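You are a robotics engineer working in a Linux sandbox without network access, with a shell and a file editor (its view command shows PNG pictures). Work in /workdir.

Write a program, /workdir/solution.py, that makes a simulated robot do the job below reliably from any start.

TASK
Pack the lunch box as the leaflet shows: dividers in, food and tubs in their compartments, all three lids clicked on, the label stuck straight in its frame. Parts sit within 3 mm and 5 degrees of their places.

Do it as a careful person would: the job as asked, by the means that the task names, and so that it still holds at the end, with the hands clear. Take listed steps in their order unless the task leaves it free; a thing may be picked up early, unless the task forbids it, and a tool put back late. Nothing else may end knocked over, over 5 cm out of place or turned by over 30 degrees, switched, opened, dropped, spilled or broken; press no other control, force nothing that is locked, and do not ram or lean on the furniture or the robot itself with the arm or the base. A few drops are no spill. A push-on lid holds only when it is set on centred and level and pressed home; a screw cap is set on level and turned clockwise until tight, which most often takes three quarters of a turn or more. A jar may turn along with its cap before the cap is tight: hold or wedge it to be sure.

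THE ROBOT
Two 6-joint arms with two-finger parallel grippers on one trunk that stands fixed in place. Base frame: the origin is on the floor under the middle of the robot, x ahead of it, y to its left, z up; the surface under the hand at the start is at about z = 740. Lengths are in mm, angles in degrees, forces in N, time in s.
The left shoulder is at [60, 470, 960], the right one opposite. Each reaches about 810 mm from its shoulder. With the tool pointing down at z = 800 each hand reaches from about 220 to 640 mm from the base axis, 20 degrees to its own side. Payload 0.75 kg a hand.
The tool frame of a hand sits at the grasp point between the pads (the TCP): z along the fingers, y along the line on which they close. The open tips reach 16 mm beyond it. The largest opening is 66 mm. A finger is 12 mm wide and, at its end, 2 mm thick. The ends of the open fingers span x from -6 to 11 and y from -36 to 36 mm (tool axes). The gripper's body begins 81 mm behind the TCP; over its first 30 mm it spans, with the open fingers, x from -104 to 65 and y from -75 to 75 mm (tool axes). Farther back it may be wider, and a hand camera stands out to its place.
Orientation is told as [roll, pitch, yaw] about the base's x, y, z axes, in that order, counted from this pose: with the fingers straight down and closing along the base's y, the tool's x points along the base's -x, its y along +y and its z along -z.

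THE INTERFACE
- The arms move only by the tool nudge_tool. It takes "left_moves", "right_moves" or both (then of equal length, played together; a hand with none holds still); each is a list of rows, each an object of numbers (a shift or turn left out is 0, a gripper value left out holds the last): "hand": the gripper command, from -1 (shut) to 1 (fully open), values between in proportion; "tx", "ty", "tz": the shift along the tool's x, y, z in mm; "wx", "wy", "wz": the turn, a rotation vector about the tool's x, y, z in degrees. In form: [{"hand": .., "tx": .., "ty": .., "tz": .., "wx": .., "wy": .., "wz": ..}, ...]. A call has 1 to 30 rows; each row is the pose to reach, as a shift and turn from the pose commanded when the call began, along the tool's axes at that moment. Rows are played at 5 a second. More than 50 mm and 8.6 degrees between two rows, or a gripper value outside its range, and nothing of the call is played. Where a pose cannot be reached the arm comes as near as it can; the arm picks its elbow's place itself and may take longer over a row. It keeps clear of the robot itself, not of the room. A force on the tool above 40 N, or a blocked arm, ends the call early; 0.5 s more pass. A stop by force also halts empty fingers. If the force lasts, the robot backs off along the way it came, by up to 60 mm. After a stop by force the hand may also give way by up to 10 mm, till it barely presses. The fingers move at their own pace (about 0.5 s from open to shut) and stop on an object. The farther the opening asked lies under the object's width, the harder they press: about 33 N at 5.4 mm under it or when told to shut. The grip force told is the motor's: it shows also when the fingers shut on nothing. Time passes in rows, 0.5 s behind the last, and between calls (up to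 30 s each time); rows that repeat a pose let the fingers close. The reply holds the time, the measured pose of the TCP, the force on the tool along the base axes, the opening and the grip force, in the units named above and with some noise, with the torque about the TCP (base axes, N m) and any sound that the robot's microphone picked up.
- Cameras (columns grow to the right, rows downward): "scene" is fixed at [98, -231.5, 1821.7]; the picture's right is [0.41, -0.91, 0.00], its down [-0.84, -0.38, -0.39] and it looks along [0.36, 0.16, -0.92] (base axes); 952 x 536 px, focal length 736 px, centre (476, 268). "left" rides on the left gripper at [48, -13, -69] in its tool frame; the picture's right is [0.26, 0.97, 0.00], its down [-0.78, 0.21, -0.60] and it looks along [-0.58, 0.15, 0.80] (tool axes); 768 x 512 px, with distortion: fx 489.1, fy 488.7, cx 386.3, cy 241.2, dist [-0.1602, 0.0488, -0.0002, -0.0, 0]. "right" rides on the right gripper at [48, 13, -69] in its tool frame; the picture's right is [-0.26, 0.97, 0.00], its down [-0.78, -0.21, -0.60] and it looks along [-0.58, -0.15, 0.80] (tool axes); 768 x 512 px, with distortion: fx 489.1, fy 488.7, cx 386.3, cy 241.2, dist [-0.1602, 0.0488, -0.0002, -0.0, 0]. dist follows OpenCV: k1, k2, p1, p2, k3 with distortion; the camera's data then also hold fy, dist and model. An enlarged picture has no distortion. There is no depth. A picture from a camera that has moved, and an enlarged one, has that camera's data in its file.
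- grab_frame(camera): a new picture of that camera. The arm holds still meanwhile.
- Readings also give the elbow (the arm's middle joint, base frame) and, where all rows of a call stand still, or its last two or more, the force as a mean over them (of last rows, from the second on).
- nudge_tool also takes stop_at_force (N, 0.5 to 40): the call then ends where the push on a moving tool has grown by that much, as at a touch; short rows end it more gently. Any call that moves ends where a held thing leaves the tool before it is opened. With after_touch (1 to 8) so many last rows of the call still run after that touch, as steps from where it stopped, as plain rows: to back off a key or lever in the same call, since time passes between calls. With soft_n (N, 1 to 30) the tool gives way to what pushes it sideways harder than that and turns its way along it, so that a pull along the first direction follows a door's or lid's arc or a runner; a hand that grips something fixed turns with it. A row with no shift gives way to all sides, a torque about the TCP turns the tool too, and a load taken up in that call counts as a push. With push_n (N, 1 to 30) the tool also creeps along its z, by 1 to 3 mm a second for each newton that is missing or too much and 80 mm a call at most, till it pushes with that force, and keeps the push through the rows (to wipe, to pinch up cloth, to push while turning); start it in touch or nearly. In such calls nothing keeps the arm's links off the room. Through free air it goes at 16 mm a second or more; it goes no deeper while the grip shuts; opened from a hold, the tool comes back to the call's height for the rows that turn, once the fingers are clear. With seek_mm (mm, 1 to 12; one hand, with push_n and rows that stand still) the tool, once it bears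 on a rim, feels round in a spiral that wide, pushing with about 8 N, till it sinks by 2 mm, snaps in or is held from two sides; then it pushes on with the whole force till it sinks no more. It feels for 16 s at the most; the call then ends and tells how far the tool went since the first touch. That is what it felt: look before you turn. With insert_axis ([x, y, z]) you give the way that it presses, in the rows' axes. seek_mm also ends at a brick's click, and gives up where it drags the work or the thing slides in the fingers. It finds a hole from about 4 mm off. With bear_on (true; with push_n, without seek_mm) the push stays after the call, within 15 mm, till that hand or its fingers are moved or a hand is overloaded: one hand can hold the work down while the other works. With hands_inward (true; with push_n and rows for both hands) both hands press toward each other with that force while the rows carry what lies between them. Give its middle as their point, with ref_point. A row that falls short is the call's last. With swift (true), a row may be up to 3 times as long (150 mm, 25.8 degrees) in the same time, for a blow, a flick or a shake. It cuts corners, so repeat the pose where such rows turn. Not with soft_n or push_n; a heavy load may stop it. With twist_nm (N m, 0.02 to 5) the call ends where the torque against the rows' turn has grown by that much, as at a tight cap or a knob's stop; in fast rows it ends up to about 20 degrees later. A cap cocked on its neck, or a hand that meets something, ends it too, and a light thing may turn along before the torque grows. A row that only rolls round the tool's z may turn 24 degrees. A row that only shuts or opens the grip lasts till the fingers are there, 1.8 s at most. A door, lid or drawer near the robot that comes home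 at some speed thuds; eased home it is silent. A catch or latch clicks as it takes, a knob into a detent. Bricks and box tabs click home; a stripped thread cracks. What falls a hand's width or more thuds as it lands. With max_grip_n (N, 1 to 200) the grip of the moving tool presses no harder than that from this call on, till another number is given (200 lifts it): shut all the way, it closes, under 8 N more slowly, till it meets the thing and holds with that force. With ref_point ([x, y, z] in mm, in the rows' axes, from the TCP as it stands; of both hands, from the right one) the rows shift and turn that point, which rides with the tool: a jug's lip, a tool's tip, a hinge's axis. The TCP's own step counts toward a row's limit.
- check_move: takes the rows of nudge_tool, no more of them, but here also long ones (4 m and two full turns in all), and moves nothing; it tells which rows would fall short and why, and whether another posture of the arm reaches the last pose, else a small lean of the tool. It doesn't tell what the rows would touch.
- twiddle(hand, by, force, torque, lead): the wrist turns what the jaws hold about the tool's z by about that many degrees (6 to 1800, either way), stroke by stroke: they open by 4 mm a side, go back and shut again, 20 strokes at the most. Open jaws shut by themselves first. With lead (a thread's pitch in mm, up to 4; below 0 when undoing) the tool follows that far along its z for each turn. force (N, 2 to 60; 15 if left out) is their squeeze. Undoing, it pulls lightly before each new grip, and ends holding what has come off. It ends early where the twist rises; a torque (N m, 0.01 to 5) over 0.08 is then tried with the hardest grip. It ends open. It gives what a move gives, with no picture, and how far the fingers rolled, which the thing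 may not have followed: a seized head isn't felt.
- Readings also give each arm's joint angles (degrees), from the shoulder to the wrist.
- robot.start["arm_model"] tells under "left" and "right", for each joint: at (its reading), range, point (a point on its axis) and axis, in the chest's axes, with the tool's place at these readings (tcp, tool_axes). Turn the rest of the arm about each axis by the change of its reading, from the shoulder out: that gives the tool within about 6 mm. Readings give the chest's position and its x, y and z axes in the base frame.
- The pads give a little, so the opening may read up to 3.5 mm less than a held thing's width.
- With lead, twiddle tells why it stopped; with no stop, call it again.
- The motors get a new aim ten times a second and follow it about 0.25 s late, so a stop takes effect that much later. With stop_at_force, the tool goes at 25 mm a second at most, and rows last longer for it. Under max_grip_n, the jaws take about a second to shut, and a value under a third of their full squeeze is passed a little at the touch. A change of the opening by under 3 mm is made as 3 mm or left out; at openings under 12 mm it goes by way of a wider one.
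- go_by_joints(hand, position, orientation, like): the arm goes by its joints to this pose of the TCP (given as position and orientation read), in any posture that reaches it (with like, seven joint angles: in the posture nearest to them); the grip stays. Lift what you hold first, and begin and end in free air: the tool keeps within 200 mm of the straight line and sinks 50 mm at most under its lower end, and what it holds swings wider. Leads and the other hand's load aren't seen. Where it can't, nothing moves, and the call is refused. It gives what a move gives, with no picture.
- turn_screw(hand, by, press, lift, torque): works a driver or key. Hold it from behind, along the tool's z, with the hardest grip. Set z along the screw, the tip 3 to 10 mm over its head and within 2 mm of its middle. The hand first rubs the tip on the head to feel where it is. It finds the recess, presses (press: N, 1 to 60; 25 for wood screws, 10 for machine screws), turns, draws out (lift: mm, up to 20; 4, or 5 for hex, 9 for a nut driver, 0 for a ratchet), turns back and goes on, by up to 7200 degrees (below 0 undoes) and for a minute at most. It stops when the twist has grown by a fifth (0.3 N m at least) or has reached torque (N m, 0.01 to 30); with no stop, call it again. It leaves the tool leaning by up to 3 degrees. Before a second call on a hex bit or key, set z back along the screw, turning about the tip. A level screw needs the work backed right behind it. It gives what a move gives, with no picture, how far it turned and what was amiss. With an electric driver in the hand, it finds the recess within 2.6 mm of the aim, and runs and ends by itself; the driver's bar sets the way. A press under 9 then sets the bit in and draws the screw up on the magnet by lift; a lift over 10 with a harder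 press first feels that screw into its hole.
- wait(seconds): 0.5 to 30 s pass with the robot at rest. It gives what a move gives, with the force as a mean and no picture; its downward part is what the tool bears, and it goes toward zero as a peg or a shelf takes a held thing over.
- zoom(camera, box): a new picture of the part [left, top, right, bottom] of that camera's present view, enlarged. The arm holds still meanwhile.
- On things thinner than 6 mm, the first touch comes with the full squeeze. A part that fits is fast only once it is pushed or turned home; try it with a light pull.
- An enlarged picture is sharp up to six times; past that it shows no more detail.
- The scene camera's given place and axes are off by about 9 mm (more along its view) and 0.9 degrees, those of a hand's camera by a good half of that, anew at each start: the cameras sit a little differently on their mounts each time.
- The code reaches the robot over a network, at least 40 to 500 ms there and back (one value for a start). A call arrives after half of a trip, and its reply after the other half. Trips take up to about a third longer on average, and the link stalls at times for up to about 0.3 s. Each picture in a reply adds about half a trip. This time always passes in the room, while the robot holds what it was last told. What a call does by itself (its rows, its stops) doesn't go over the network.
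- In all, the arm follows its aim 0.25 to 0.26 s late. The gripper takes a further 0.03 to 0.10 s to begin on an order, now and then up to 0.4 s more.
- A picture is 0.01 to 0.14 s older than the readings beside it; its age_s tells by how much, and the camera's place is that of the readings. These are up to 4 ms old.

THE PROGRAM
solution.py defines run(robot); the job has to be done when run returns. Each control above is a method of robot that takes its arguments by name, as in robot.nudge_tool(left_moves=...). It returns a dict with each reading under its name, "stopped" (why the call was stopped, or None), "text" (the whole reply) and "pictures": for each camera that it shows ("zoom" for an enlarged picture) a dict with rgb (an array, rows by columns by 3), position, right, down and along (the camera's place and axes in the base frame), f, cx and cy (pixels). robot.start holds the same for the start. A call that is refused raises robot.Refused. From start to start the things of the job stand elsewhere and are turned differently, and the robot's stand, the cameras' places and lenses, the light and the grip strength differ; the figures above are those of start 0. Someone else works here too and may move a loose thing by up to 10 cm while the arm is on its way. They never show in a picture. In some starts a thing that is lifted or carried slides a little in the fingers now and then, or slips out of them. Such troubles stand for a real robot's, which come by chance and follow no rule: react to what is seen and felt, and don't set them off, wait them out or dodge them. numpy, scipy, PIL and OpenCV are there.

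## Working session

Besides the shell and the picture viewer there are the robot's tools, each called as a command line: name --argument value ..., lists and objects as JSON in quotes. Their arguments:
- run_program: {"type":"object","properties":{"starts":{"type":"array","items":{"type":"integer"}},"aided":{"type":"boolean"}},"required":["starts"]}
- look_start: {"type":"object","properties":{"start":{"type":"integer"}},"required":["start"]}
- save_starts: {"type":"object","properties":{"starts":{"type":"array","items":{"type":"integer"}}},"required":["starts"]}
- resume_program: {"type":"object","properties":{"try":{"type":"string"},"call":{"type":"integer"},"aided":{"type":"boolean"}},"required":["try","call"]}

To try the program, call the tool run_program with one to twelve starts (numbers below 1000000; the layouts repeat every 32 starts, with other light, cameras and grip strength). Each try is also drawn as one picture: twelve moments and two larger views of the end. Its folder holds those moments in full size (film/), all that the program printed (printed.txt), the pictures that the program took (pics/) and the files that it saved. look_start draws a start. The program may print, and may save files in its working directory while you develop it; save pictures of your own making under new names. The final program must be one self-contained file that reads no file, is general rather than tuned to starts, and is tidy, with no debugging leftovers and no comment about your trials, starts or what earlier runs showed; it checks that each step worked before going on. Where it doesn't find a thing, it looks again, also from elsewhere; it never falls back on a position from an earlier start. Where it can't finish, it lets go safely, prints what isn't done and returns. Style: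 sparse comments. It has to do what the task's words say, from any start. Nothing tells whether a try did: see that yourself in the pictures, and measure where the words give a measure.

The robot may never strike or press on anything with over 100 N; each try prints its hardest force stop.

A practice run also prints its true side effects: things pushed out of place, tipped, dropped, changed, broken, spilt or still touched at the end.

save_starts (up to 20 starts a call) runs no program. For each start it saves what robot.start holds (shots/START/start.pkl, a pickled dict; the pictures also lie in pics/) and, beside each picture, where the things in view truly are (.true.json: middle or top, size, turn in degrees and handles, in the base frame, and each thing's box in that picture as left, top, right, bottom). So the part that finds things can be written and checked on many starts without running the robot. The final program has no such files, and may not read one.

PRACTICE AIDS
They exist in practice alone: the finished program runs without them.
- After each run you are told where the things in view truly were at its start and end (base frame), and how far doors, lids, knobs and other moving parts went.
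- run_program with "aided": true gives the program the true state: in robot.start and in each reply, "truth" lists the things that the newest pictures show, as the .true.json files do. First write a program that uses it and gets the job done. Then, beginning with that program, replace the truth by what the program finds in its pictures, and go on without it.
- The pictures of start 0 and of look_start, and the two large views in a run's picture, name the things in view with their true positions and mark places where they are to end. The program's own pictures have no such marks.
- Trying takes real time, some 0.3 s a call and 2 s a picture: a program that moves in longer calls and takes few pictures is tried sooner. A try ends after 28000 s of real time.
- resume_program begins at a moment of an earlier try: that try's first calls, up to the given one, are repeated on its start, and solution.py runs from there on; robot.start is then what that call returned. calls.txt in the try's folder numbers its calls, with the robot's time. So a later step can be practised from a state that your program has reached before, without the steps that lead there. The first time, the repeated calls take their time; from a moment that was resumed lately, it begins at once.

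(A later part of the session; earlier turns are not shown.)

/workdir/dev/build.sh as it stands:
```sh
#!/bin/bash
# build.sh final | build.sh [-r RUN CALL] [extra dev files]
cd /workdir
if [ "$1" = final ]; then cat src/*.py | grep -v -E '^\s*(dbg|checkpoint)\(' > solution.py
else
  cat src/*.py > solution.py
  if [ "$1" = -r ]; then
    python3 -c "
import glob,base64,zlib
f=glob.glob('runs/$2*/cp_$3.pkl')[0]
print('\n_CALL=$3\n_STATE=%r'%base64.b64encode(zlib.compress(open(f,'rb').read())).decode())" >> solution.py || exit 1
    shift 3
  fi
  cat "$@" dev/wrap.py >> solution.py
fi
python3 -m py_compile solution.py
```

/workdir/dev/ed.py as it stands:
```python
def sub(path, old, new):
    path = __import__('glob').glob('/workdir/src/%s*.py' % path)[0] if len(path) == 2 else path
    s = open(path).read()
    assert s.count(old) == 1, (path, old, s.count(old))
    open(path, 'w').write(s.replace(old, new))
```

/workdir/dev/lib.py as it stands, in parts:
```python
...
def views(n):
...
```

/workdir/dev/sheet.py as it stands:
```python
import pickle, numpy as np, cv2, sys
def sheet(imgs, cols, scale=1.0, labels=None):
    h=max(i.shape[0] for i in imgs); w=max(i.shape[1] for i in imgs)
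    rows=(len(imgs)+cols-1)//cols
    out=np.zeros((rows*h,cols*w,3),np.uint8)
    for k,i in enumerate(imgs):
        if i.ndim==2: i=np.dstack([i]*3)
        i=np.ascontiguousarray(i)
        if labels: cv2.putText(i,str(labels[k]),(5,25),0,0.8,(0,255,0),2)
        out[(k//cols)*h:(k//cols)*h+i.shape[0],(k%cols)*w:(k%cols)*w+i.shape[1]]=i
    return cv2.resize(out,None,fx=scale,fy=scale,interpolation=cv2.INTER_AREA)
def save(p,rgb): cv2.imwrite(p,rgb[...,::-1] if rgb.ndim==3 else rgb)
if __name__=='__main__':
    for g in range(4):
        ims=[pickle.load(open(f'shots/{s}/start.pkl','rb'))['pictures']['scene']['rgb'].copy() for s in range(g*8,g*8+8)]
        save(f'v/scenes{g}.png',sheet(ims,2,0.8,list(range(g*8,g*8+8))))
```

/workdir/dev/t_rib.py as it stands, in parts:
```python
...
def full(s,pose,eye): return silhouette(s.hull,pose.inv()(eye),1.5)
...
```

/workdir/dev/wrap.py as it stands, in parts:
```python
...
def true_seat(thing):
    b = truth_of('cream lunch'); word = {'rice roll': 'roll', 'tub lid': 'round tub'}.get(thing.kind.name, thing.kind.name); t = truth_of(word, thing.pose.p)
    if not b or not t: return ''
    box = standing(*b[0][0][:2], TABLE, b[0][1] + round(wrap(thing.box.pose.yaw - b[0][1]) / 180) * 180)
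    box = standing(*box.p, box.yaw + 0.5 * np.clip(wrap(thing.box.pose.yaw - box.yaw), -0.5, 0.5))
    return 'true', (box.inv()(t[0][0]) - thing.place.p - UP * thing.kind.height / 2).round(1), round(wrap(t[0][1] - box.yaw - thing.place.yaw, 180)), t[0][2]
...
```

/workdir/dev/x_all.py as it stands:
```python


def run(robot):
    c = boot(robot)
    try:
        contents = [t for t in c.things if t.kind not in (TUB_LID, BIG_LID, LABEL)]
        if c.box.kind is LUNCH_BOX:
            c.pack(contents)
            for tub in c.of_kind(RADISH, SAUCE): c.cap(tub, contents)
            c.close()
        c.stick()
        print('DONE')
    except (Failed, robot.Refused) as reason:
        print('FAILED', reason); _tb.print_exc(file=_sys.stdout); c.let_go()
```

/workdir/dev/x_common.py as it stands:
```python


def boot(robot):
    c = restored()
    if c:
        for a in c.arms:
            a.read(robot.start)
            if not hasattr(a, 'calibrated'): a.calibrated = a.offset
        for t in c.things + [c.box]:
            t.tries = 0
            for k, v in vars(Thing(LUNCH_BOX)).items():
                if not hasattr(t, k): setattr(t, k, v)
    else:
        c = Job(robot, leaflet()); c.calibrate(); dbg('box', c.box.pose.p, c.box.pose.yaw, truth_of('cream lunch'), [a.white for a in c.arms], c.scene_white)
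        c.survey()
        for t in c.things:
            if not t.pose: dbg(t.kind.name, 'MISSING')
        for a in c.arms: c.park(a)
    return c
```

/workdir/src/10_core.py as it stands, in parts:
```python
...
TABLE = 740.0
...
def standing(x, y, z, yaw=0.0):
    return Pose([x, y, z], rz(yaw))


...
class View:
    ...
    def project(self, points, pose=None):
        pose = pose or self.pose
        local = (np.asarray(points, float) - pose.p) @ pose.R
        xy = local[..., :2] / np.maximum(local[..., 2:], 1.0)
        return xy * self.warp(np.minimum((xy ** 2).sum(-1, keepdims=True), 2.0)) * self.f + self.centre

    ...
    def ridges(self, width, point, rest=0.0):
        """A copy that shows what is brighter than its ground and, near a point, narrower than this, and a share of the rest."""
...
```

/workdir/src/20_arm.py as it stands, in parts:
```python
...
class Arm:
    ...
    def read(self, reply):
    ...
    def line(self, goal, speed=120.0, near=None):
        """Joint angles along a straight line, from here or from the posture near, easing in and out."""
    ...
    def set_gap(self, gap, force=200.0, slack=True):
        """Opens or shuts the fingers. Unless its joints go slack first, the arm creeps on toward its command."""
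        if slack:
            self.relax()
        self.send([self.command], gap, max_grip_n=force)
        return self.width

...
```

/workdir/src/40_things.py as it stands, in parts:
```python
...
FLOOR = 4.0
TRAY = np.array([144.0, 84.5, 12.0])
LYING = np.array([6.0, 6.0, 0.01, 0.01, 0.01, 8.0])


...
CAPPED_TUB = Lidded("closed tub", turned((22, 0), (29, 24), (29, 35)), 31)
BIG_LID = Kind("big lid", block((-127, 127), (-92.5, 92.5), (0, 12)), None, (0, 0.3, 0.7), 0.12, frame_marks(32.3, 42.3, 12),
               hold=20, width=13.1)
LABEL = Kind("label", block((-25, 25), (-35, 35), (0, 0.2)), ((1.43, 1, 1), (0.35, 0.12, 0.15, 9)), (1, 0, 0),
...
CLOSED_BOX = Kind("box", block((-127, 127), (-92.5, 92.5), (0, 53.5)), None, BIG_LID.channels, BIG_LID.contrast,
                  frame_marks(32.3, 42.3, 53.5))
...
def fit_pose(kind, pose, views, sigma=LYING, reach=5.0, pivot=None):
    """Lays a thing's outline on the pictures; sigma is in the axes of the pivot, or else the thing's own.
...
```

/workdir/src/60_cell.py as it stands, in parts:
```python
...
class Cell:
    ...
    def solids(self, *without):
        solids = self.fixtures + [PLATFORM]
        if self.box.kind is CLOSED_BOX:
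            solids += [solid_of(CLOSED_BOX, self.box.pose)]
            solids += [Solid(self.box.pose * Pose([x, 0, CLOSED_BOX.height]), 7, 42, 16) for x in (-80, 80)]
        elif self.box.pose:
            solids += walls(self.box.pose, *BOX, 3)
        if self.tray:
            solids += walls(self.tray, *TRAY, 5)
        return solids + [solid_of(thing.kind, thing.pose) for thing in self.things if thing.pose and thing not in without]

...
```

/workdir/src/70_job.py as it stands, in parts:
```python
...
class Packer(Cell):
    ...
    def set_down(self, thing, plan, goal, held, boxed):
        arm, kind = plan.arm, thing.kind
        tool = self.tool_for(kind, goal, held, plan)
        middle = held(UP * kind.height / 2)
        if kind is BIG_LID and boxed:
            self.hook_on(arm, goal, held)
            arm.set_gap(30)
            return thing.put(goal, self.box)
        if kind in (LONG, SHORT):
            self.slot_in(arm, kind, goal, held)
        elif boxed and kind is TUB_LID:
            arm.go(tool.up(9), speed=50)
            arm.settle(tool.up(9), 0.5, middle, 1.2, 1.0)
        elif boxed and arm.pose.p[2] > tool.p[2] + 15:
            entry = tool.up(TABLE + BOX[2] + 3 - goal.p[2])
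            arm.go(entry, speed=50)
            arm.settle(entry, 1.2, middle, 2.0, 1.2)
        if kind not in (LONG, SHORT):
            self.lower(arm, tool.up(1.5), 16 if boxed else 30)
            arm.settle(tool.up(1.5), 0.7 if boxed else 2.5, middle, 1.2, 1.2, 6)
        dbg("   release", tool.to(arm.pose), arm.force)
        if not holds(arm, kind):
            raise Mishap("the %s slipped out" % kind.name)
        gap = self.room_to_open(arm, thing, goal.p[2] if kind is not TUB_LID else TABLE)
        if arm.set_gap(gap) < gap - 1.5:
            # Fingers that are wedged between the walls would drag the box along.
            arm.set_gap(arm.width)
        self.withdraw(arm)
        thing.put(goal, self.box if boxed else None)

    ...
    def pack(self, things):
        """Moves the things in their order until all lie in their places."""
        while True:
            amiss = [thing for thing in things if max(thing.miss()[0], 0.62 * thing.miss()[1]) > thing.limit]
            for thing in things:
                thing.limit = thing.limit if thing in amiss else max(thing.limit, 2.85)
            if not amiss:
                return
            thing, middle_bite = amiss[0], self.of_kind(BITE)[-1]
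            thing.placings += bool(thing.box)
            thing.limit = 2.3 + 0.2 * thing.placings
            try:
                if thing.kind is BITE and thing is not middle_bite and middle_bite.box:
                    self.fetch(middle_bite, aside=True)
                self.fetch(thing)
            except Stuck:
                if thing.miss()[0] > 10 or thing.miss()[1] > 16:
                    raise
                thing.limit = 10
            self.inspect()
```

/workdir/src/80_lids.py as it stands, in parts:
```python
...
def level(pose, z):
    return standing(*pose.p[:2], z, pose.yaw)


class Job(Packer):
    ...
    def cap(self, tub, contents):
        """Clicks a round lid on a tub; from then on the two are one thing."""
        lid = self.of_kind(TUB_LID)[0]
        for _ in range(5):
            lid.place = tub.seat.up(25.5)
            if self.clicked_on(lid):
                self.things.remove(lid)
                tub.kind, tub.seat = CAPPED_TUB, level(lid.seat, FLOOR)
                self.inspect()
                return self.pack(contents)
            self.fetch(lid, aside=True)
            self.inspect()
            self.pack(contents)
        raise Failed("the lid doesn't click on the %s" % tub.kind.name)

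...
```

```bash
cd /workdir && cat src/50_plan.py; for r in runs/043_start*; do echo $r $(grep -E "in hand" $r/dev.txt | tail -1 | cut -c1-100) $(grep -E "grip " $r/dev.txt | tail -1 | cut -c1-100); done
```

```text
# ---------------------------------------------------------------- room and grasps

PAD = np.array([3.0, 0.0, 11.0])
HAND_BODY = [((-32, 28), (-75, 75), (-105, -81)), ((-45, 40), (-45, 45), (-215, -105)), ((38, 62), (-25, 25), (-84, -60)),
             ((-104, -45), (-24, 24), (-135, -97))]


def finger(gap, side, depths):
    return np.vstack([block(np.linspace(-1.45 - 0.35 * t, 8.47 + 0.2 * t, 4),
                            side * (gap / 2 + np.array([0.094 * t, 1.5 + 0.44 * min(t, 58)])), [16 - t]) for t in depths])


@functools.lru_cache(64)
def hand_points(gap):
    """Points on the hand's surface, in tool axes."""
    depths = np.r_[0:48:1.5, 48:98:7]
    body = [block(*(np.linspace(a, b, int((b - a) / 25) + 2) for a, b in part)) for part in HAND_BODY]
    return np.vstack([finger(gap, 1, depths), finger(gap, -1, depths)] + body)


def arm_parts(arm, q):
    """The arm as convex bodies."""
    tool, q = arm.forward(q), q + arm.offset
    elbow = arm.shoulder + arm.upper * (rz(arm.sense * q[0]) @ ry(q[1] + arm.crook))[:, 2]
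    cube = block(*[(-38, 38)] * 3)
    return ([tool(finger(arm.width, side, np.arange(0, 98, 4))) for side in (1, -1)]
            + [tool(np.vstack([block((-15, 0, 21), side * (arm.width / 2 + np.array([0.08 * (16 - z), 16, 31])), [z])
                               for z in (-30, -55, -81)])) for side in (1, -1)]
            + [tool(block(*part)) for part in HAND_BODY]
            + [np.vstack([elbow + cube, end + cube]) for end in (arm.shoulder, tool([0, 0, -arm.hand]))])


class Solid:
    """A block that stands on the origin of its pose; corner rounds its upright edges and bevel its level ones."""

    def __init__(self, pose, a, b, height, corner=0.0, bevel=0.0):
        self.pose, self.half = pose * Pose([0, 0, height / 2]), np.array([a, b, height / 2])
        self.corner, self.bevel = corner, bevel

    def distance(self, points):
        d = np.abs((points - self.pose.p) @ self.pose.R) - self.half + [self.corner, self.corner, self.bevel]
        out = np.maximum(d, 0)
        flat = np.hypot(out[..., 0], out[..., 1]) + np.minimum(d[..., :2].max(-1), 0) - self.corner + self.bevel
        return np.hypot(np.maximum(flat, 0), out[..., 2]) + np.minimum(np.maximum(flat, d[..., 2]), 0) - self.bevel

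    def corners(self):
        return self.pose(block(*[(-h, h) for h in self.half]))


PLATFORM = Solid(standing(-124, 0, 0), 300, 650, 862)


def solid_of(kind, pose):
    return Solid(pose, *kind.half, kind.height, kind.corner, 11.0 * (kind.rough > 1.5))


def walls(pose, a, b, height, thickness):
    return ([Solid(pose * Pose([s * (a - thickness / 2), 0, 0]), thickness / 2, b, height) for s in (1, -1)]
            + [Solid(pose * Pose([0, s * (b - thickness / 2), 0]), a, thickness / 2, height) for s in (1, -1)])


def clearance(poses, points, solids, most=30.0):
    """For each pose, how near its points come to any of the solids."""
    cloud = np.array([pose(points) for pose in poses])
    least = np.full(len(poses), most)
    for solid in solids:
        extent = np.abs(solid.pose.R) @ solid.half + most
        low = cloud[..., 2].min(0) < solid.pose.p[2] + extent[2]
        if low.any():
            near = (np.abs(cloud[:, low, :2] - solid.pose.p[:2]) < extent[:2]).all(-1).any(1)
            least[near] = np.minimum(least[near], solid.distance(cloud[near][:, low]).min(1))
    return least


@functools.lru_cache(None)
def grasps(kind):
    """Tool poses in the thing's axes, each as (cost, on taking it, once it hangs in the fingers)."""
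    spots, rolls, pitches = [(0, 0, 0, 0), (1.5, 0, 3, 0), (4, 0, 5.5, 0)], [0], range(-40, 41, 10)
    upright = kind in (LONG, SHORT)
    if kind in (TUB_LID, CAPPED_TUB, RADISH, SAUCE):
        spots, pitches = spots[:1 if kind.rough > 1 else 3], [*pitches, -35, 35, -45, 45]
    elif upright:
        spots = [(abs(x) / 25, x, 0, 0) for x in ((0, -40, 40) if kind is LONG else (-24, 24))]
        rolls, pitches = [0, -4, 4, -8, 8, -13, 13, -18, 18, -24, 24, -30, 30], range(-30, 31, 10)
    elif kind is BIG_LID:
        spots, pitches = [(0, x, 0, 90) for x in (-80, 80)], range(-30, 31, 10)
    elif kind.rough > 1.5:
        rolls, pitches = [0, -12, 12, -20, 20, -23, 23] if kind.round else [0, -6, 6], [*pitches, -5, 5]
    options = []
    for (cost, x, z, yaw), pitch, roll in itertools.product(spots, pitches, rolls):
        if abs(roll) * z > 100:
            continue
        rise = abs(roll) / (5 if upright else 9) + min(abs(pitch) / 14, 2.1) * (kind is TUB_LID)
        taking = standing(x, 0, kind.hold + z + rise, yaw) * Pose(R=rx(roll) @ ry(pitch) @ DOWNWARD) * Pose(-PAD)
        hanging = standing(x, 0, kind.hold) * Pose(R=ry(pitch) @ DOWNWARD) * Pose(-PAD) if upright else taking
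        cost += (pitch / 15) ** 2 + abs(pitch) / 20 + abs(roll) * (1 if upright else (1 + z) / 8)
        options.append((cost, taking, hanging))
    return sorted(options, key=lambda entry: entry[0])


def turns(kind, pose):
    return [pose * Pose(R=rz(angle)) for angle in range(0, 360, 15 if kind.round else 180)]


def reach_cost(arm, tool, rise):
    """What speaks against a posture, and its joint angles; None where the tool can't be there and rise from it."""
    span = max(norm(tool.up(z)([0, 0, -arm.hand]) - arm.shoulder) for z in (0, rise))
    spare = arm.upper + arm.fore - span
    q = arm.joints(tool, None, 4, np.array([8, 1, 8, 8, 8, 8])) if 4 < spare < 385 else None
    if q is None or q[4] < 10:
        return None
    stretch = max(0, 14 - spare) ** 2 / 8 + max(0, 30 - spare) ** 2 / 120 + max(0, 70 - spare) / 25
    return stretch + max(0, 16 - q[4]) / 4 + (q[5] / 140) ** 4 + (q[3] / 60) ** 2, q


def stances(arm, poses, grasp, points, solids, soft):
    """The poses of a thing at which this grasp is possible, as (cost, pose, joint angles)."""
    options = [(pose, reach_cost(arm, pose * grasp, TABLE + 65 - pose.p[2])) for pose in poses]
    options = [(pose, *found) for pose, found in options if found]
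    if not options:
        return []
    tools = [pose * grasp for pose, _, _ in options]
    room, far = clearance(tools, points, solids, 8.0), clearance(tools, points, soft, 15.0)
    return [(cost + 0.5 * max(0, 5 - r) ** 2 + (15 - f) / 10, pose, q)
            for (pose, cost, q), r, f in zip(options, room, far) if r > -0.7]


class Plan:
    """One arm takes a thing and sets it down at the pose end. The tool's poses are in the thing's axes."""

    def __init__(self, cost, arm, taking, hanging, end, gap):
        self.cost, self.arm, self.taking, self.hanging, self.end, self.gap = cost, arm, taking, hanging, end, gap


def grip_width(kind):
    """The opening at which the fingers touch a thing."""
    return 14.0 if kind is BIG_LID else min(2 * kind.half[1], kind.width + 3.5 - (kind.rough > 1.5))


def best_plan(arms, kind, start, end, solids, soft, margins=(7, 4.5), dislike=None):
    """The cheapest way to bring a thing from start to end; margins are the fingers' play on each side as they take it."""
    best, narrow = None, hand_points(min(OPENING, grip_width(kind) + 2))
    near = norm(start.p - end.p) < 15
    for (cost, taking, hanging), arm in itertools.product(grasps(kind), arms):
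        if best and cost > best.cost:
            break
        ends = [entry for entry in stances(arm, turns(kind, end), hanging, narrow, solids, soft)
                if not best or cost + entry[0] < best.cost]
        lean = 180 - hanging.tilt
        for extra, margin in enumerate(margins if ends else ()):
            gap = min(OPENING, grip_width(kind) + 2 * margin)
            low = max(0, 3.2 - taking(hand_points(gap))[:, 2].min())
            starts = stances(arm, turns(kind, start), taking, np.vstack([hand_points(gap), narrow]), solids, soft)
            for (a, first, p), (b, last, q) in itertools.product(starts, ends):
                total = cost + 1.5 * extra + 2 * low ** 2 + a + b + abs(p[5] - q[5]) / 120 * (1 + lean / 8)
                total += (dislike(arm, q) if dislike else 0) + 4 * (near and abs(p[5] - q[5]) > 12)
                if not best or total < best.cost:
                    turn = start.inv() * first
                    total += 3 * (kind in (CROQUETTE, RIB) and abs(wrap(last.yaw - turn.yaw - end.yaw)) > 90)
                    if not best or total < best.cost:
                        best = Plan(total, arm, turn * taking, turn * hanging, last * turn.inv(), gap)
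            if starts and not low and min(entry[0] for entry in starts) < 1.5:
                break
    return best
runs/043_start1 [162] grip [-0.81 -1.34 -2.49 -0.68 0.41 -0.02] width 49.9 force 0.0
runs/043_start12 [653] in hand [ -6.3 -2.7 -3.88 -0.13 -20.78 0.23] fit 1.00 vis 0.45 [ 360.51 -215. 827 [649] grip [-0.37 0.89 0.43 0.09 0.1 -0.05] width 13.3 force 25.6
runs/043_start15 [637] in hand [ 1.62 -2.21 -3.32 -0.54 0.56 0.08] fit 1.00 vis 0.45 [ 348.35 -251.38 829.16] - [633] grip [-1.09 0.74 -0.86 0.19 0.42 0.07] width 13.3 force 32.9
runs/043_start17 [645] in hand [ 0.27 -2.47 -1.92 0.03 0.32 -0. ] fit 1.00 vis 0.49 [ 373.04 -133.44 826.67] - [641] grip [-0.26 0.49 -0.02 0.09 0.14 -0.07] width 13.3 force 33.0
runs/043_start20 [117] grip [-0.23 -0.05 -1.19 -0.09 0.35 -0.12] width 1.8 force 32.7
runs/043_start23 [615] in hand [-0.19 -2.57 -1.71 0.48 -0.01 0.09] fit 1.00 vis 0.44 [321.06 -93.84 825.18] -80. [611] grip [ 0.59 -0.67 0.22 0.02 0.11 0.24] width 13.1 force 33.5
runs/043_start28 [657] in hand [-0.18 -3.37 -0.87 1.4 0.26 0.22] fit 1.00 vis 0.36 [ 432.42 -189.34 825.39] - [653] grip [ 0.49 0.13 -0.26 0.08 0.09 0.38] width 13.2 force 33.7
runs/043_start29 [432] in hand [-1.11 -0.01 -1.61 -0. -0. 0. ] fit 0.90 vis 0.71 [ 312.97 -127.28 805.11] 1 [463] grip [ 2.79 -0.84 4.97 -0.05 -0.15 -0.05] width 49.2 force 8.4
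runs/043_start37 [587] in hand [ 0.22 -2.34 -0.76 0.79 0.04 0.09] fit 1.00 vis 0.40 [ 304.54 -235.43 828.08] - [583] grip [-0.3 0.5 -0.69 0.01 0.07 0.1 ] width 13.3 force 32.9
runs/043_start5 [538] in hand [ 0.88 -2.5 -1.71 0.69 0.21 -0.54] fit 1.00 vis 0.42 [ 300.73 -235.9 827.69] - [534] grip [ 0.27 -0.4 -0.03 -0.15 -0.04 -0.81] width 13.2 force 33.4
runs/043_start6 [613] in hand [ 1.11 -2.94 -3.28 1.14 1.55 0.08] fit 1.00 vis 0.48 [ 336.78 -206.39 828.81] - [609] grip [ 1.13 1.67 0.13 0.22 -0.25 -0.1 ] width 13.2 force 32.9
runs/043_start9 [591] in hand [-1.47 -3.33 0.19 1.47 0.31 0.16] fit 1.00 vis 0.36 [ 366.99 -107.16 825.14] - [587] grip [ 0.48 0.39 0.04 -0.16 0.17 0.01] width 13.2 force 26.7
```

```bash
cd /workdir && cat dev/t_creep.py dev/score.py dev/sum.sh; python3 dev/score.py 43; python3 dev/t_creep.py 43 2>&1 | tail -60 | cut -c1-200
```

```text
exec(open('/workdir/dev/lib.py').read())
rows=[]
for d in sorted(glob.glob('/workdir/runs/%03d_*'%int(sys.argv[1]))):
    n=os.path.basename(d); L=load(n)
    for i in range(2,len(L)):
        name,kw,r=L[i]; pn,pk,pr=L[i-1]
        if name!='nudge_tool' or pn!='nudge_tool': continue
        s='left' if 'left_moves' in kw else 'right'
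        if s+'_moves' not in pk: continue
        R=kw[s+'_moves']
        if len(R)==1 and 'hand' in R[0] and abs(R[0]['tx'])+abs(R[0]['tz'])<1e-3:
            sh=np.array([60,470 if s=='left' else -470]); p=np.array(r[s+'_position']); 
            rows.append((norm(p[:2]-sh),R[0]['hand'],len(pk[s+'_moves']),pr[s+'_ft_force'][2],*(p-pr[s+'_position']),r[s+'_ft_force'][2],n,i))
A=np.array([r[:8] for r in rows])
for nm,m in (('shut',A[:,1]<-0.99),('open',A[:,1]>-0.99)):
  for lo,hi in ((0,450),(450,550),(550,600),(600,800)):
    for f0,f1 in ((-20,-2.5),(-2.5,-1),(-1,1),(1,20)):
        k=m&(A[:,0]>lo)&(A[:,0]<=hi)&(A[:,3]>f0)&(A[:,3]<=f1)
        if k.sum(): print(nm,lo,hi,'Fz',f0,f1,k.sum(),'dz mean %.1f max %.1f min %.1f'%(A[k,6].mean(),A[k,6].max(),A[k,6].min()),'xy mean %.1f max %.1f'%(np.hypot(A[k,4],A[k,5]).mean(),np.hypot(A[k,4],A[k,5]).max()))
for r in sorted(rows,key=lambda r:-abs(r[6]))[:14]: print(np.array(r[:8]),r[8:])
exec(open('/workdir/dev/lib.py').read())
import re
W={'long divider':[(0,0)],'short divider':[(-40,0),(40,0)],'small croquette':[(-80,43)],'glazed rib':[(0,43)],'chicken bite':[(61,61.5),(100,61.5),(80.5,25)],
 'rice roll slice':[(-80,-63),(-80,-23)],'radish tub':[(0,-43)],'sauce tub':[(80,-43)],'round tub lid':[(0,-43),(80,-43)],'lunch box label':[(0,0)]}
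def score(T):
    b=[t for t in T if 'cream' in t['name']][0]; ins=[t for t in T if t['name'] in W]
    def errs(yaw,c):
        B=standing(*c,0,yaw); out=[]
        for t in ins:
            p=B.inv()(t['centre'])[:2]; e=min((p-w for w in np.array(W[t['name']],float)),key=norm); out.append(e)
        return np.array(out)
    yaw=min((b['yaw'],b['yaw']+180),key=lambda y:np.abs(errs(y,b['centre'][:2])).sum())
    ys=[wrap(t['yaw']-yaw,90) for t in ins if 'divider' in t['name']]+[0,0]; yaw+=np.clip(np.mean(ys),-.5,.5)
    E=errs(yaw,b['centre'][:2]); txt=[]
    for t,e in zip(ins,E):
        a=wrap(t['yaw']-yaw,90) if any(w in t['name'] for w in('croq','rib','label','divider')) else 0
        if norm(e)>2.0 or abs(a)>3 or t.get('tilt',0)>2 or 'label' in t['name']: txt.append('%s %.1f(%.1f,%.1f) a%.0f t%s z%d'%(t['name'].split()[-1],norm(e),*e,a,t.get('tilt'),t['centre'][2]))
    return len(ins),txt
if __name__=='__main__':
  for d in sorted(glob.glob('/workdir/runs/%03d_*'%int(sys.argv[1]))):
    n=os.path.basename(d); txt=open(d+'/dev.txt').read()
    if 'DONE' not in txt: print(n,'not done'); continue
    T=[r['truth'] for _,_,r in load(n) if r.get('truth') and r['pictures']][-1]
    print(n,'landings',len(re.findall(r'\]       band .* tilt [0-4] ',txt))-1,*score(T))
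#!/bin/bash
# sum.sh RUN : troubles of each start
for d in /workdir/runs/$(printf %03d $1)_*; do echo "== $(basename $d)"; grep -E "mishap|FAILED|DONE|<call.*(stopped|reach)|refused|Error|MISSING|^real" $d/dev.txt | cut -c1-${2:-130}; done
043_start1 not done
043_start12 landings 3 15 ['rib 2.5(-2.5,0.1) a1 t0 z758', 'tub 2.1(0.4,-2.0) a0 t0 z759', 'label 1.0(-0.0,-1.0) a0 t0 z793', 'lid 2.1(0.4,-2.0) a0 t0 z773']
043_start15 landings 3 15 ['bite 2.3(-0.1,2.3) a0 t0 z758', 'tub 3.8(3.7,0.1) a0 t0 z759', 'tub 2.8(2.8,0.4) a0 t0 z759', 'label 1.4(1.0,-1.0) a0 t0 z794', 'lid 2.8(2.8,0.4) a0 t0 z773', 'lid 3.8(3.7,0.1) a0 t0 z773']
043_start17 landings 1 15 ['label 1.0(-0.0,1.0) a0 t0 z793']
043_start20 not done
043_start23 landings 1 15 ['label 1.4(-1.2,-0.8) a0 t0 z793']
043_start28 landings 1 15 ['slice 2.2(-0.8,-2.0) a0 t0 z755', 'bite 2.1(-2.0,0.7) a0 t0 z758', 'label 0.0(0.0,0.0) a1 t0 z793']
043_start29 not done
043_start37 landings 1 15 ['slice 2.3(2.3,0.5) a0 t0 z755', 'label 1.0(1.0,-0.1) a0 t0 z793']
043_start5 landings 1 15 ['label 2.0(2.0,-0.1) a1 t0 z793']
043_start6 landings 1 15 ['tub 3.2(-0.3,-3.2) a0 t0 z759', 'label 1.0(1.0,-0.1) a0 t0 z793', 'lid 3.2(-0.3,-3.2) a0 t0 z773']
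043_start9 landings 4 15 ['slice 3.2(2.9,-1.4) a0 t0 z755', 'tub 3.8(3.8,0.1) a0 t0 z759', 'label 1.0(-1.0,-0.2) a0 t0 z793', 'lid 3.8(3.8,0.1) a0 t0 z773']
Traceback (most recent call last):
  File "/workdir/dev/t_creep.py", line 15, in <module>
    for nm,m in (('shut',A[:,1]<-0.99),('open',A[:,1]>-0.99)):
                         ~^^^^^
IndexError: too many indices for array: array is 1-dimensional, but 2 were indexed
```

```bash
cd /workdir && cat > dev/t_last.py <<'E'
import sys,glob,re,numpy as np
np.set_printoptions(precision=1,suppress=True,linewidth=200)
rows={}
for run in sys.argv[1:]:
  for d in sorted(glob.glob('/workdir/runs/%03d_*'%int(run))):
    txt=open(d+'/dev.txt').read()
    if 'DONE' not in txt: continue
    L=[l for l in txt.split('\n') if re.match(r'\[\d+\]    lies',l)]
    last=L[-1].split(']')[0]
    for l in L:
        if not l.startswith(last+']') or 'divider' in l: continue
        m=re.match(r"\[\d+\]    lies (.*?) (True|False) \[(.*?)\] (\S+) \('true', array\(\[(.*?)\]\)",l)
        if not m: continue
        b=np.array(m[3].split(),float); t=np.array(m[5].split(','),float)[:2]
        rows.setdefault(m[1],[]).append(np.r_[b,t])
for k,v in rows.items():
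    v=np.array(v); e=v[:,:2]-v[:,2:]
    print(k,len(v),'believed',np.percentile(np.hypot(*v[:,:2].T),(50,90,100)),'true',np.percentile(np.hypot(*v[:,2:].T),(50,90,100)),'mean true',v[:,2:].mean(0),'err mean',e.mean(0),'sd',e.std(0))
E
python3 dev/t_last.py 41 42 43
```

```text
croquette 20 believed [0.7 1.4 1.6] true [1.1 1.9 1.9] mean true [ 0.1 -0.1] err mean [-0.2 -0.1] sd [0.3 0.6]
rib 20 believed [1.1 2.  2.3] true [1.2 2.2 2.5] mean true [-0.4  0.1] err mean [ 0.  -0.1] sd [0.4 0.4]
chicken bite 60 believed [1.2 2.1 2.5] true [1.1 2.3 3.1] mean true [-0.5 -0. ] err mean [0.  0.2] sd [0.6 0.7]
rice roll 40 believed [1.3 1.9 2.4] true [1.3 2.  2.7] mean true [-0.1 -0.4] err mean [ 0.2 -0. ] sd [0.4 0.6]
```

```bash
cd /workdir && cat dev/t_tub.py; python3 dev/t_tub.py 043_start9 043_start12 043_start15 2>&1 | cut -c1-160 | tail -90
```

```text
exec(open('/workdir/dev/lib.py').read())
import re
for n in sys.argv[1:]:
    L=load(n); txt=open(rundir(n)+'/dev.txt').read(); first=int(re.search(r'\[(\d+)\]    lies sauce',txt)[1]); last=None; print('==',n)
    for i in range(first,len(L)):
        T=L[i][2].get('truth')
        if not T or not L[i][2]['pictures']: continue
        b=[t for t in T if 'cream' in t['name']]; tubs=[t for t in T if t['name'] in('radish tub','sauce tub')]
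        if not b or len(tubs)<2: continue
        tubs.sort(key=lambda t:t['name']); b=b[0]
        cur=np.r_[b['centre'][:2],b['yaw'],tubs[0]['centre'][:2],tubs[1]['centre'][:2]]
        if last is None or np.abs(cur-last).max()>0:
            B=min((standing(*b['centre'][:2],0,b['yaw']+a) for a in(0,180)),key=lambda B:B.inv()(tubs[0]['centre'])[1])
            print(i,cur,B.inv()(tubs[0]['centre'])[:2]-[0,-43],B.inv()(tubs[1]['centre'])[:2]-[80,-43])
        last=cur
== 043_start9
486 [ 371. -101.   81.  329.  -96.  316. -174.] [1.63 0.73] [0.71 0.1 ]
514 [ 371. -101.   81.  329.  -97.  316. -174.] [2.62 0.89] [0.71 0.1 ]
568 [ 371. -101.   81.  329.  -97.  315. -174.] [2.62 0.89] [ 0.86 -0.89]
580 [ 371. -101.   81.  329.  -97.  315. -175.] [2.62 0.89] [ 1.85 -0.73]
663 [ 370. -102.   81.  328.  -98.  315. -176.] [2.62 0.89] [1.69 0.25]
674 [ 370. -102.   81.  328.  -98.  314. -176.] [2.62 0.89] [ 1.85 -0.73]
697 [ 370. -102.   81.  328.  -98.  315. -176.] [2.62 0.89] [1.69 0.25]
721 [ 370. -102.   81.  327.  -99.  314. -176.] [3.76 0.06] [ 1.85 -0.73]
730 [ 369. -102.   81.  326.  -99.  313. -176.] [3.76 0.06] [ 1.85 -0.73]
== 043_start12
521 [ 354. -210.  -88.  310. -211.  314. -290.] [-0.54 -1.01] [-1.44  0.23]
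562 [ 354. -210.  -88.  310. -210.  314. -290.] [-1.54 -0.97] [-1.44  0.23]
577 [ 354. -210.  -88.  309. -212.  314. -290.] [ 0.43 -2.04] [-1.44  0.23]
643 [ 354. -210.  -88.  309. -212.  314. -291.] [ 0.43 -2.04] [-0.45  0.2 ]
663 [ 353. -211.  -88.  308. -213.  313. -292.] [ 0.43 -2.04] [-0.45  0.2 ]
707 [ 353. -212.  -88.  307. -214.  313. -293.] [ 0.39 -3.04] [-0.45  0.2 ]
728 [ 343. -213.  -88.  298. -215.  304. -294.] [ 0.43 -2.04] [-0.41  1.2 ]
744 [ 343. -213.  -88.  298. -215.  303. -294.] [ 0.43 -2.04] [-0.45  0.2 ]
== 043_start15
514 [ 359. -247.  -91.  316. -247.  315. -326.] [0.75 0.01] [-0.24  0.39]
561 [ 359. -247.  -91.  315. -248.  315. -326.] [ 1.77 -0.98] [-0.24  0.39]
572 [ 359. -247.  -91.  315. -249.  315. -326.] [ 2.77 -0.96] [-0.24  0.39]
627 [ 359. -247.  -91.  315. -249.  315. -327.] [ 2.77 -0.96] [0.76 0.4 ]
647 [ 360. -242.  -91.  316. -245.  315. -324.] [ 3.77 -0.94] [ 2.77 -0.56]
713 [ 359. -242.  -91.  316. -245.  315. -324.] [3.75 0.06] [2.76 0.44]
```

```bash
cd /workdir && cat > /tmp/h.py <<'E'
exec(open('/workdir/dev/lib.py').read())
V=views('044_start15'); v=V[673]
box=standing(357,-243,TABLE,-90.3)
p,f,vis=fit_pose(CLOSED_BOX,box,[v.ridges(5,box.p,0)],reach=2.5); print(p.p,p.yaw,f,vis)
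ims=[]
for z in (53.5,69.5):
    xs=np.arange(-130,130,0.25); ys=np.arange(-60,60,0.25)
    G=np.stack(np.meshgrid(xs,ys)+[np.full((len(ys),len(xs)),z)],-1) if isinstance(np.meshgrid(xs,ys),list) else np.stack(list(np.meshgrid(xs,ys))+[np.full((len(ys),len(xs)),z)],-1)
    uv=np.float32(v.project(p(G.reshape(-1,3))).reshape(len(ys),len(xs),2))
    im=np.clip(cv2.remap(np.float32(v.rgb),uv,None,cv2.INTER_CUBIC),0,255).astype(np.uint8)
    for x in (-87,-73,73,87):
        c=int((x+130)*4); cv2.line(im,(c,200),(c,280),(255,0,0),1)
    ims.append(im)
cv2.imwrite('v/a.png',np.vstack(ims)[...,::-1])
E
python3 /tmp/h.py
```

```text
[ 356.8 -242.8  740. ] -90.0260990626856 0.532608695652174 1.0
```

View /workdir/v/a.png

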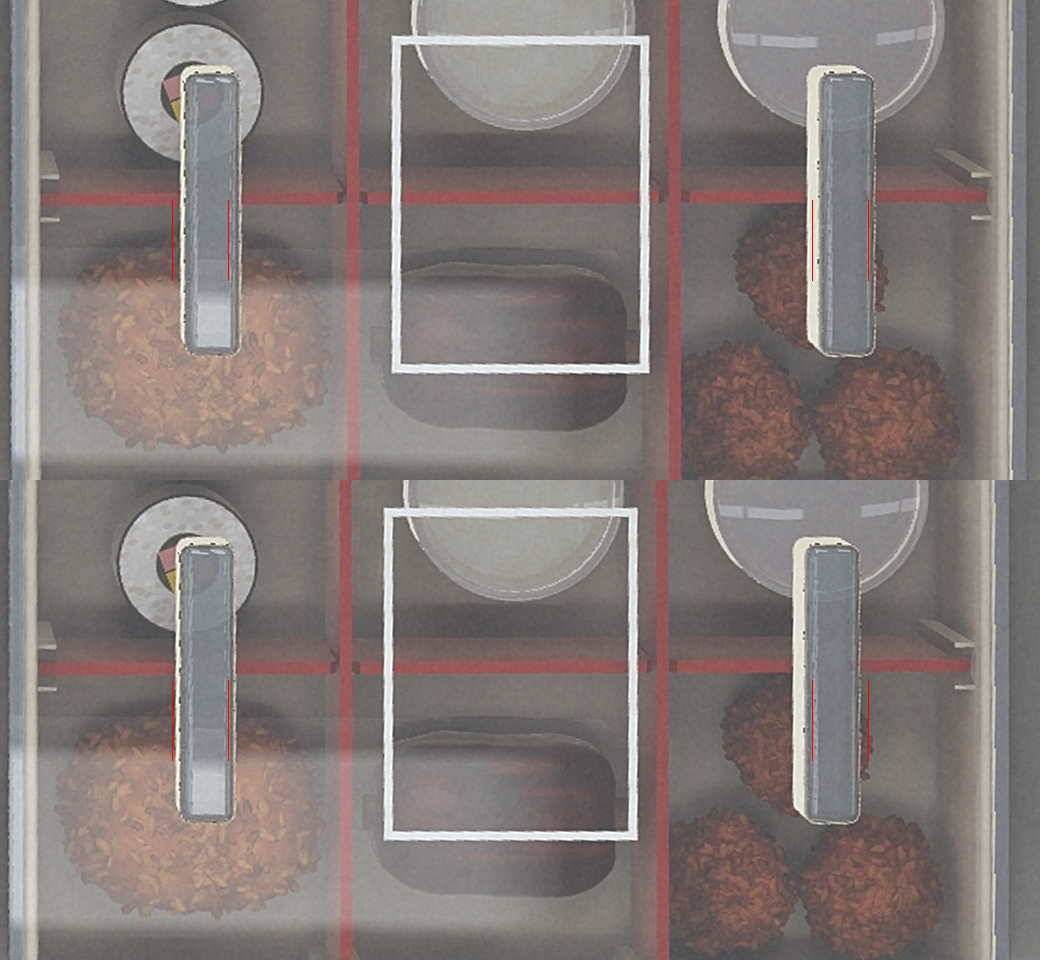

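```bash
cd /workdir && cp -r src src_043 && cat > /tmp/e.py <<'E'
exec(open('dev/ed.py').read())
sub('50', "[(0, x, 0, 90) for x in (-80, 80)]", "[(0, x, 0, 90) for x in HANDLES]")
sub('60', "7, 42, 16) for x in (-80, 80)]", "7, 38, 16) for x in HANDLES]")
sub('40', "TRAY = np.array([144.0, 84.5, 12.0])\n", "TRAY = np.array([144.0, 84.5, 12.0])\nHANDLES = (-78, 78)\n")
sub('40', "hold=20, width=13.1)", "hold=22.5, width=13.1)")
sub('70', "            arm.set_gap(30)\n", "            arm.set_gap(24)\n")
sub('70', "max(thing.limit, 2.85)", "max(thing.limit, 2.55)")
sub('70', "thing.limit = 2.3 + 0.2 * thing.placings", "thing.limit = 2.0 + 0.25 * thing.placings")
sub('80', "tub.kind, tub.seat = CAPPED_TUB, level(lid.seat, FLOOR)\n", "tub.kind, tub.seat = CAPPED_TUB, level(lid.seat, FLOOR)\n                tub.limit, tub.placings = 1.6, 0\n")
E
python3 /tmp/e.py && grep -n "def true_seat" -A5 dev/wrap.py | head -3 && sed -i "s/'tub lid': 'round tub'}/'tub lid': 'round tub', 'closed tub': ' tub lid'}/" dev/wrap.py && dev/build.sh dev/x_common.py dev/x_all.py && echo ok
```

```text
62:def true_seat(thing):
63-    b = truth_of('cream lunch'); word = {'rice roll': 'roll', 'tub lid': 'round tub'}.get(thing.kind.name, thing.kind.name); t = truth_of(word, thing.pose.p)
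64-    if not b or not t: return ''
ok
```

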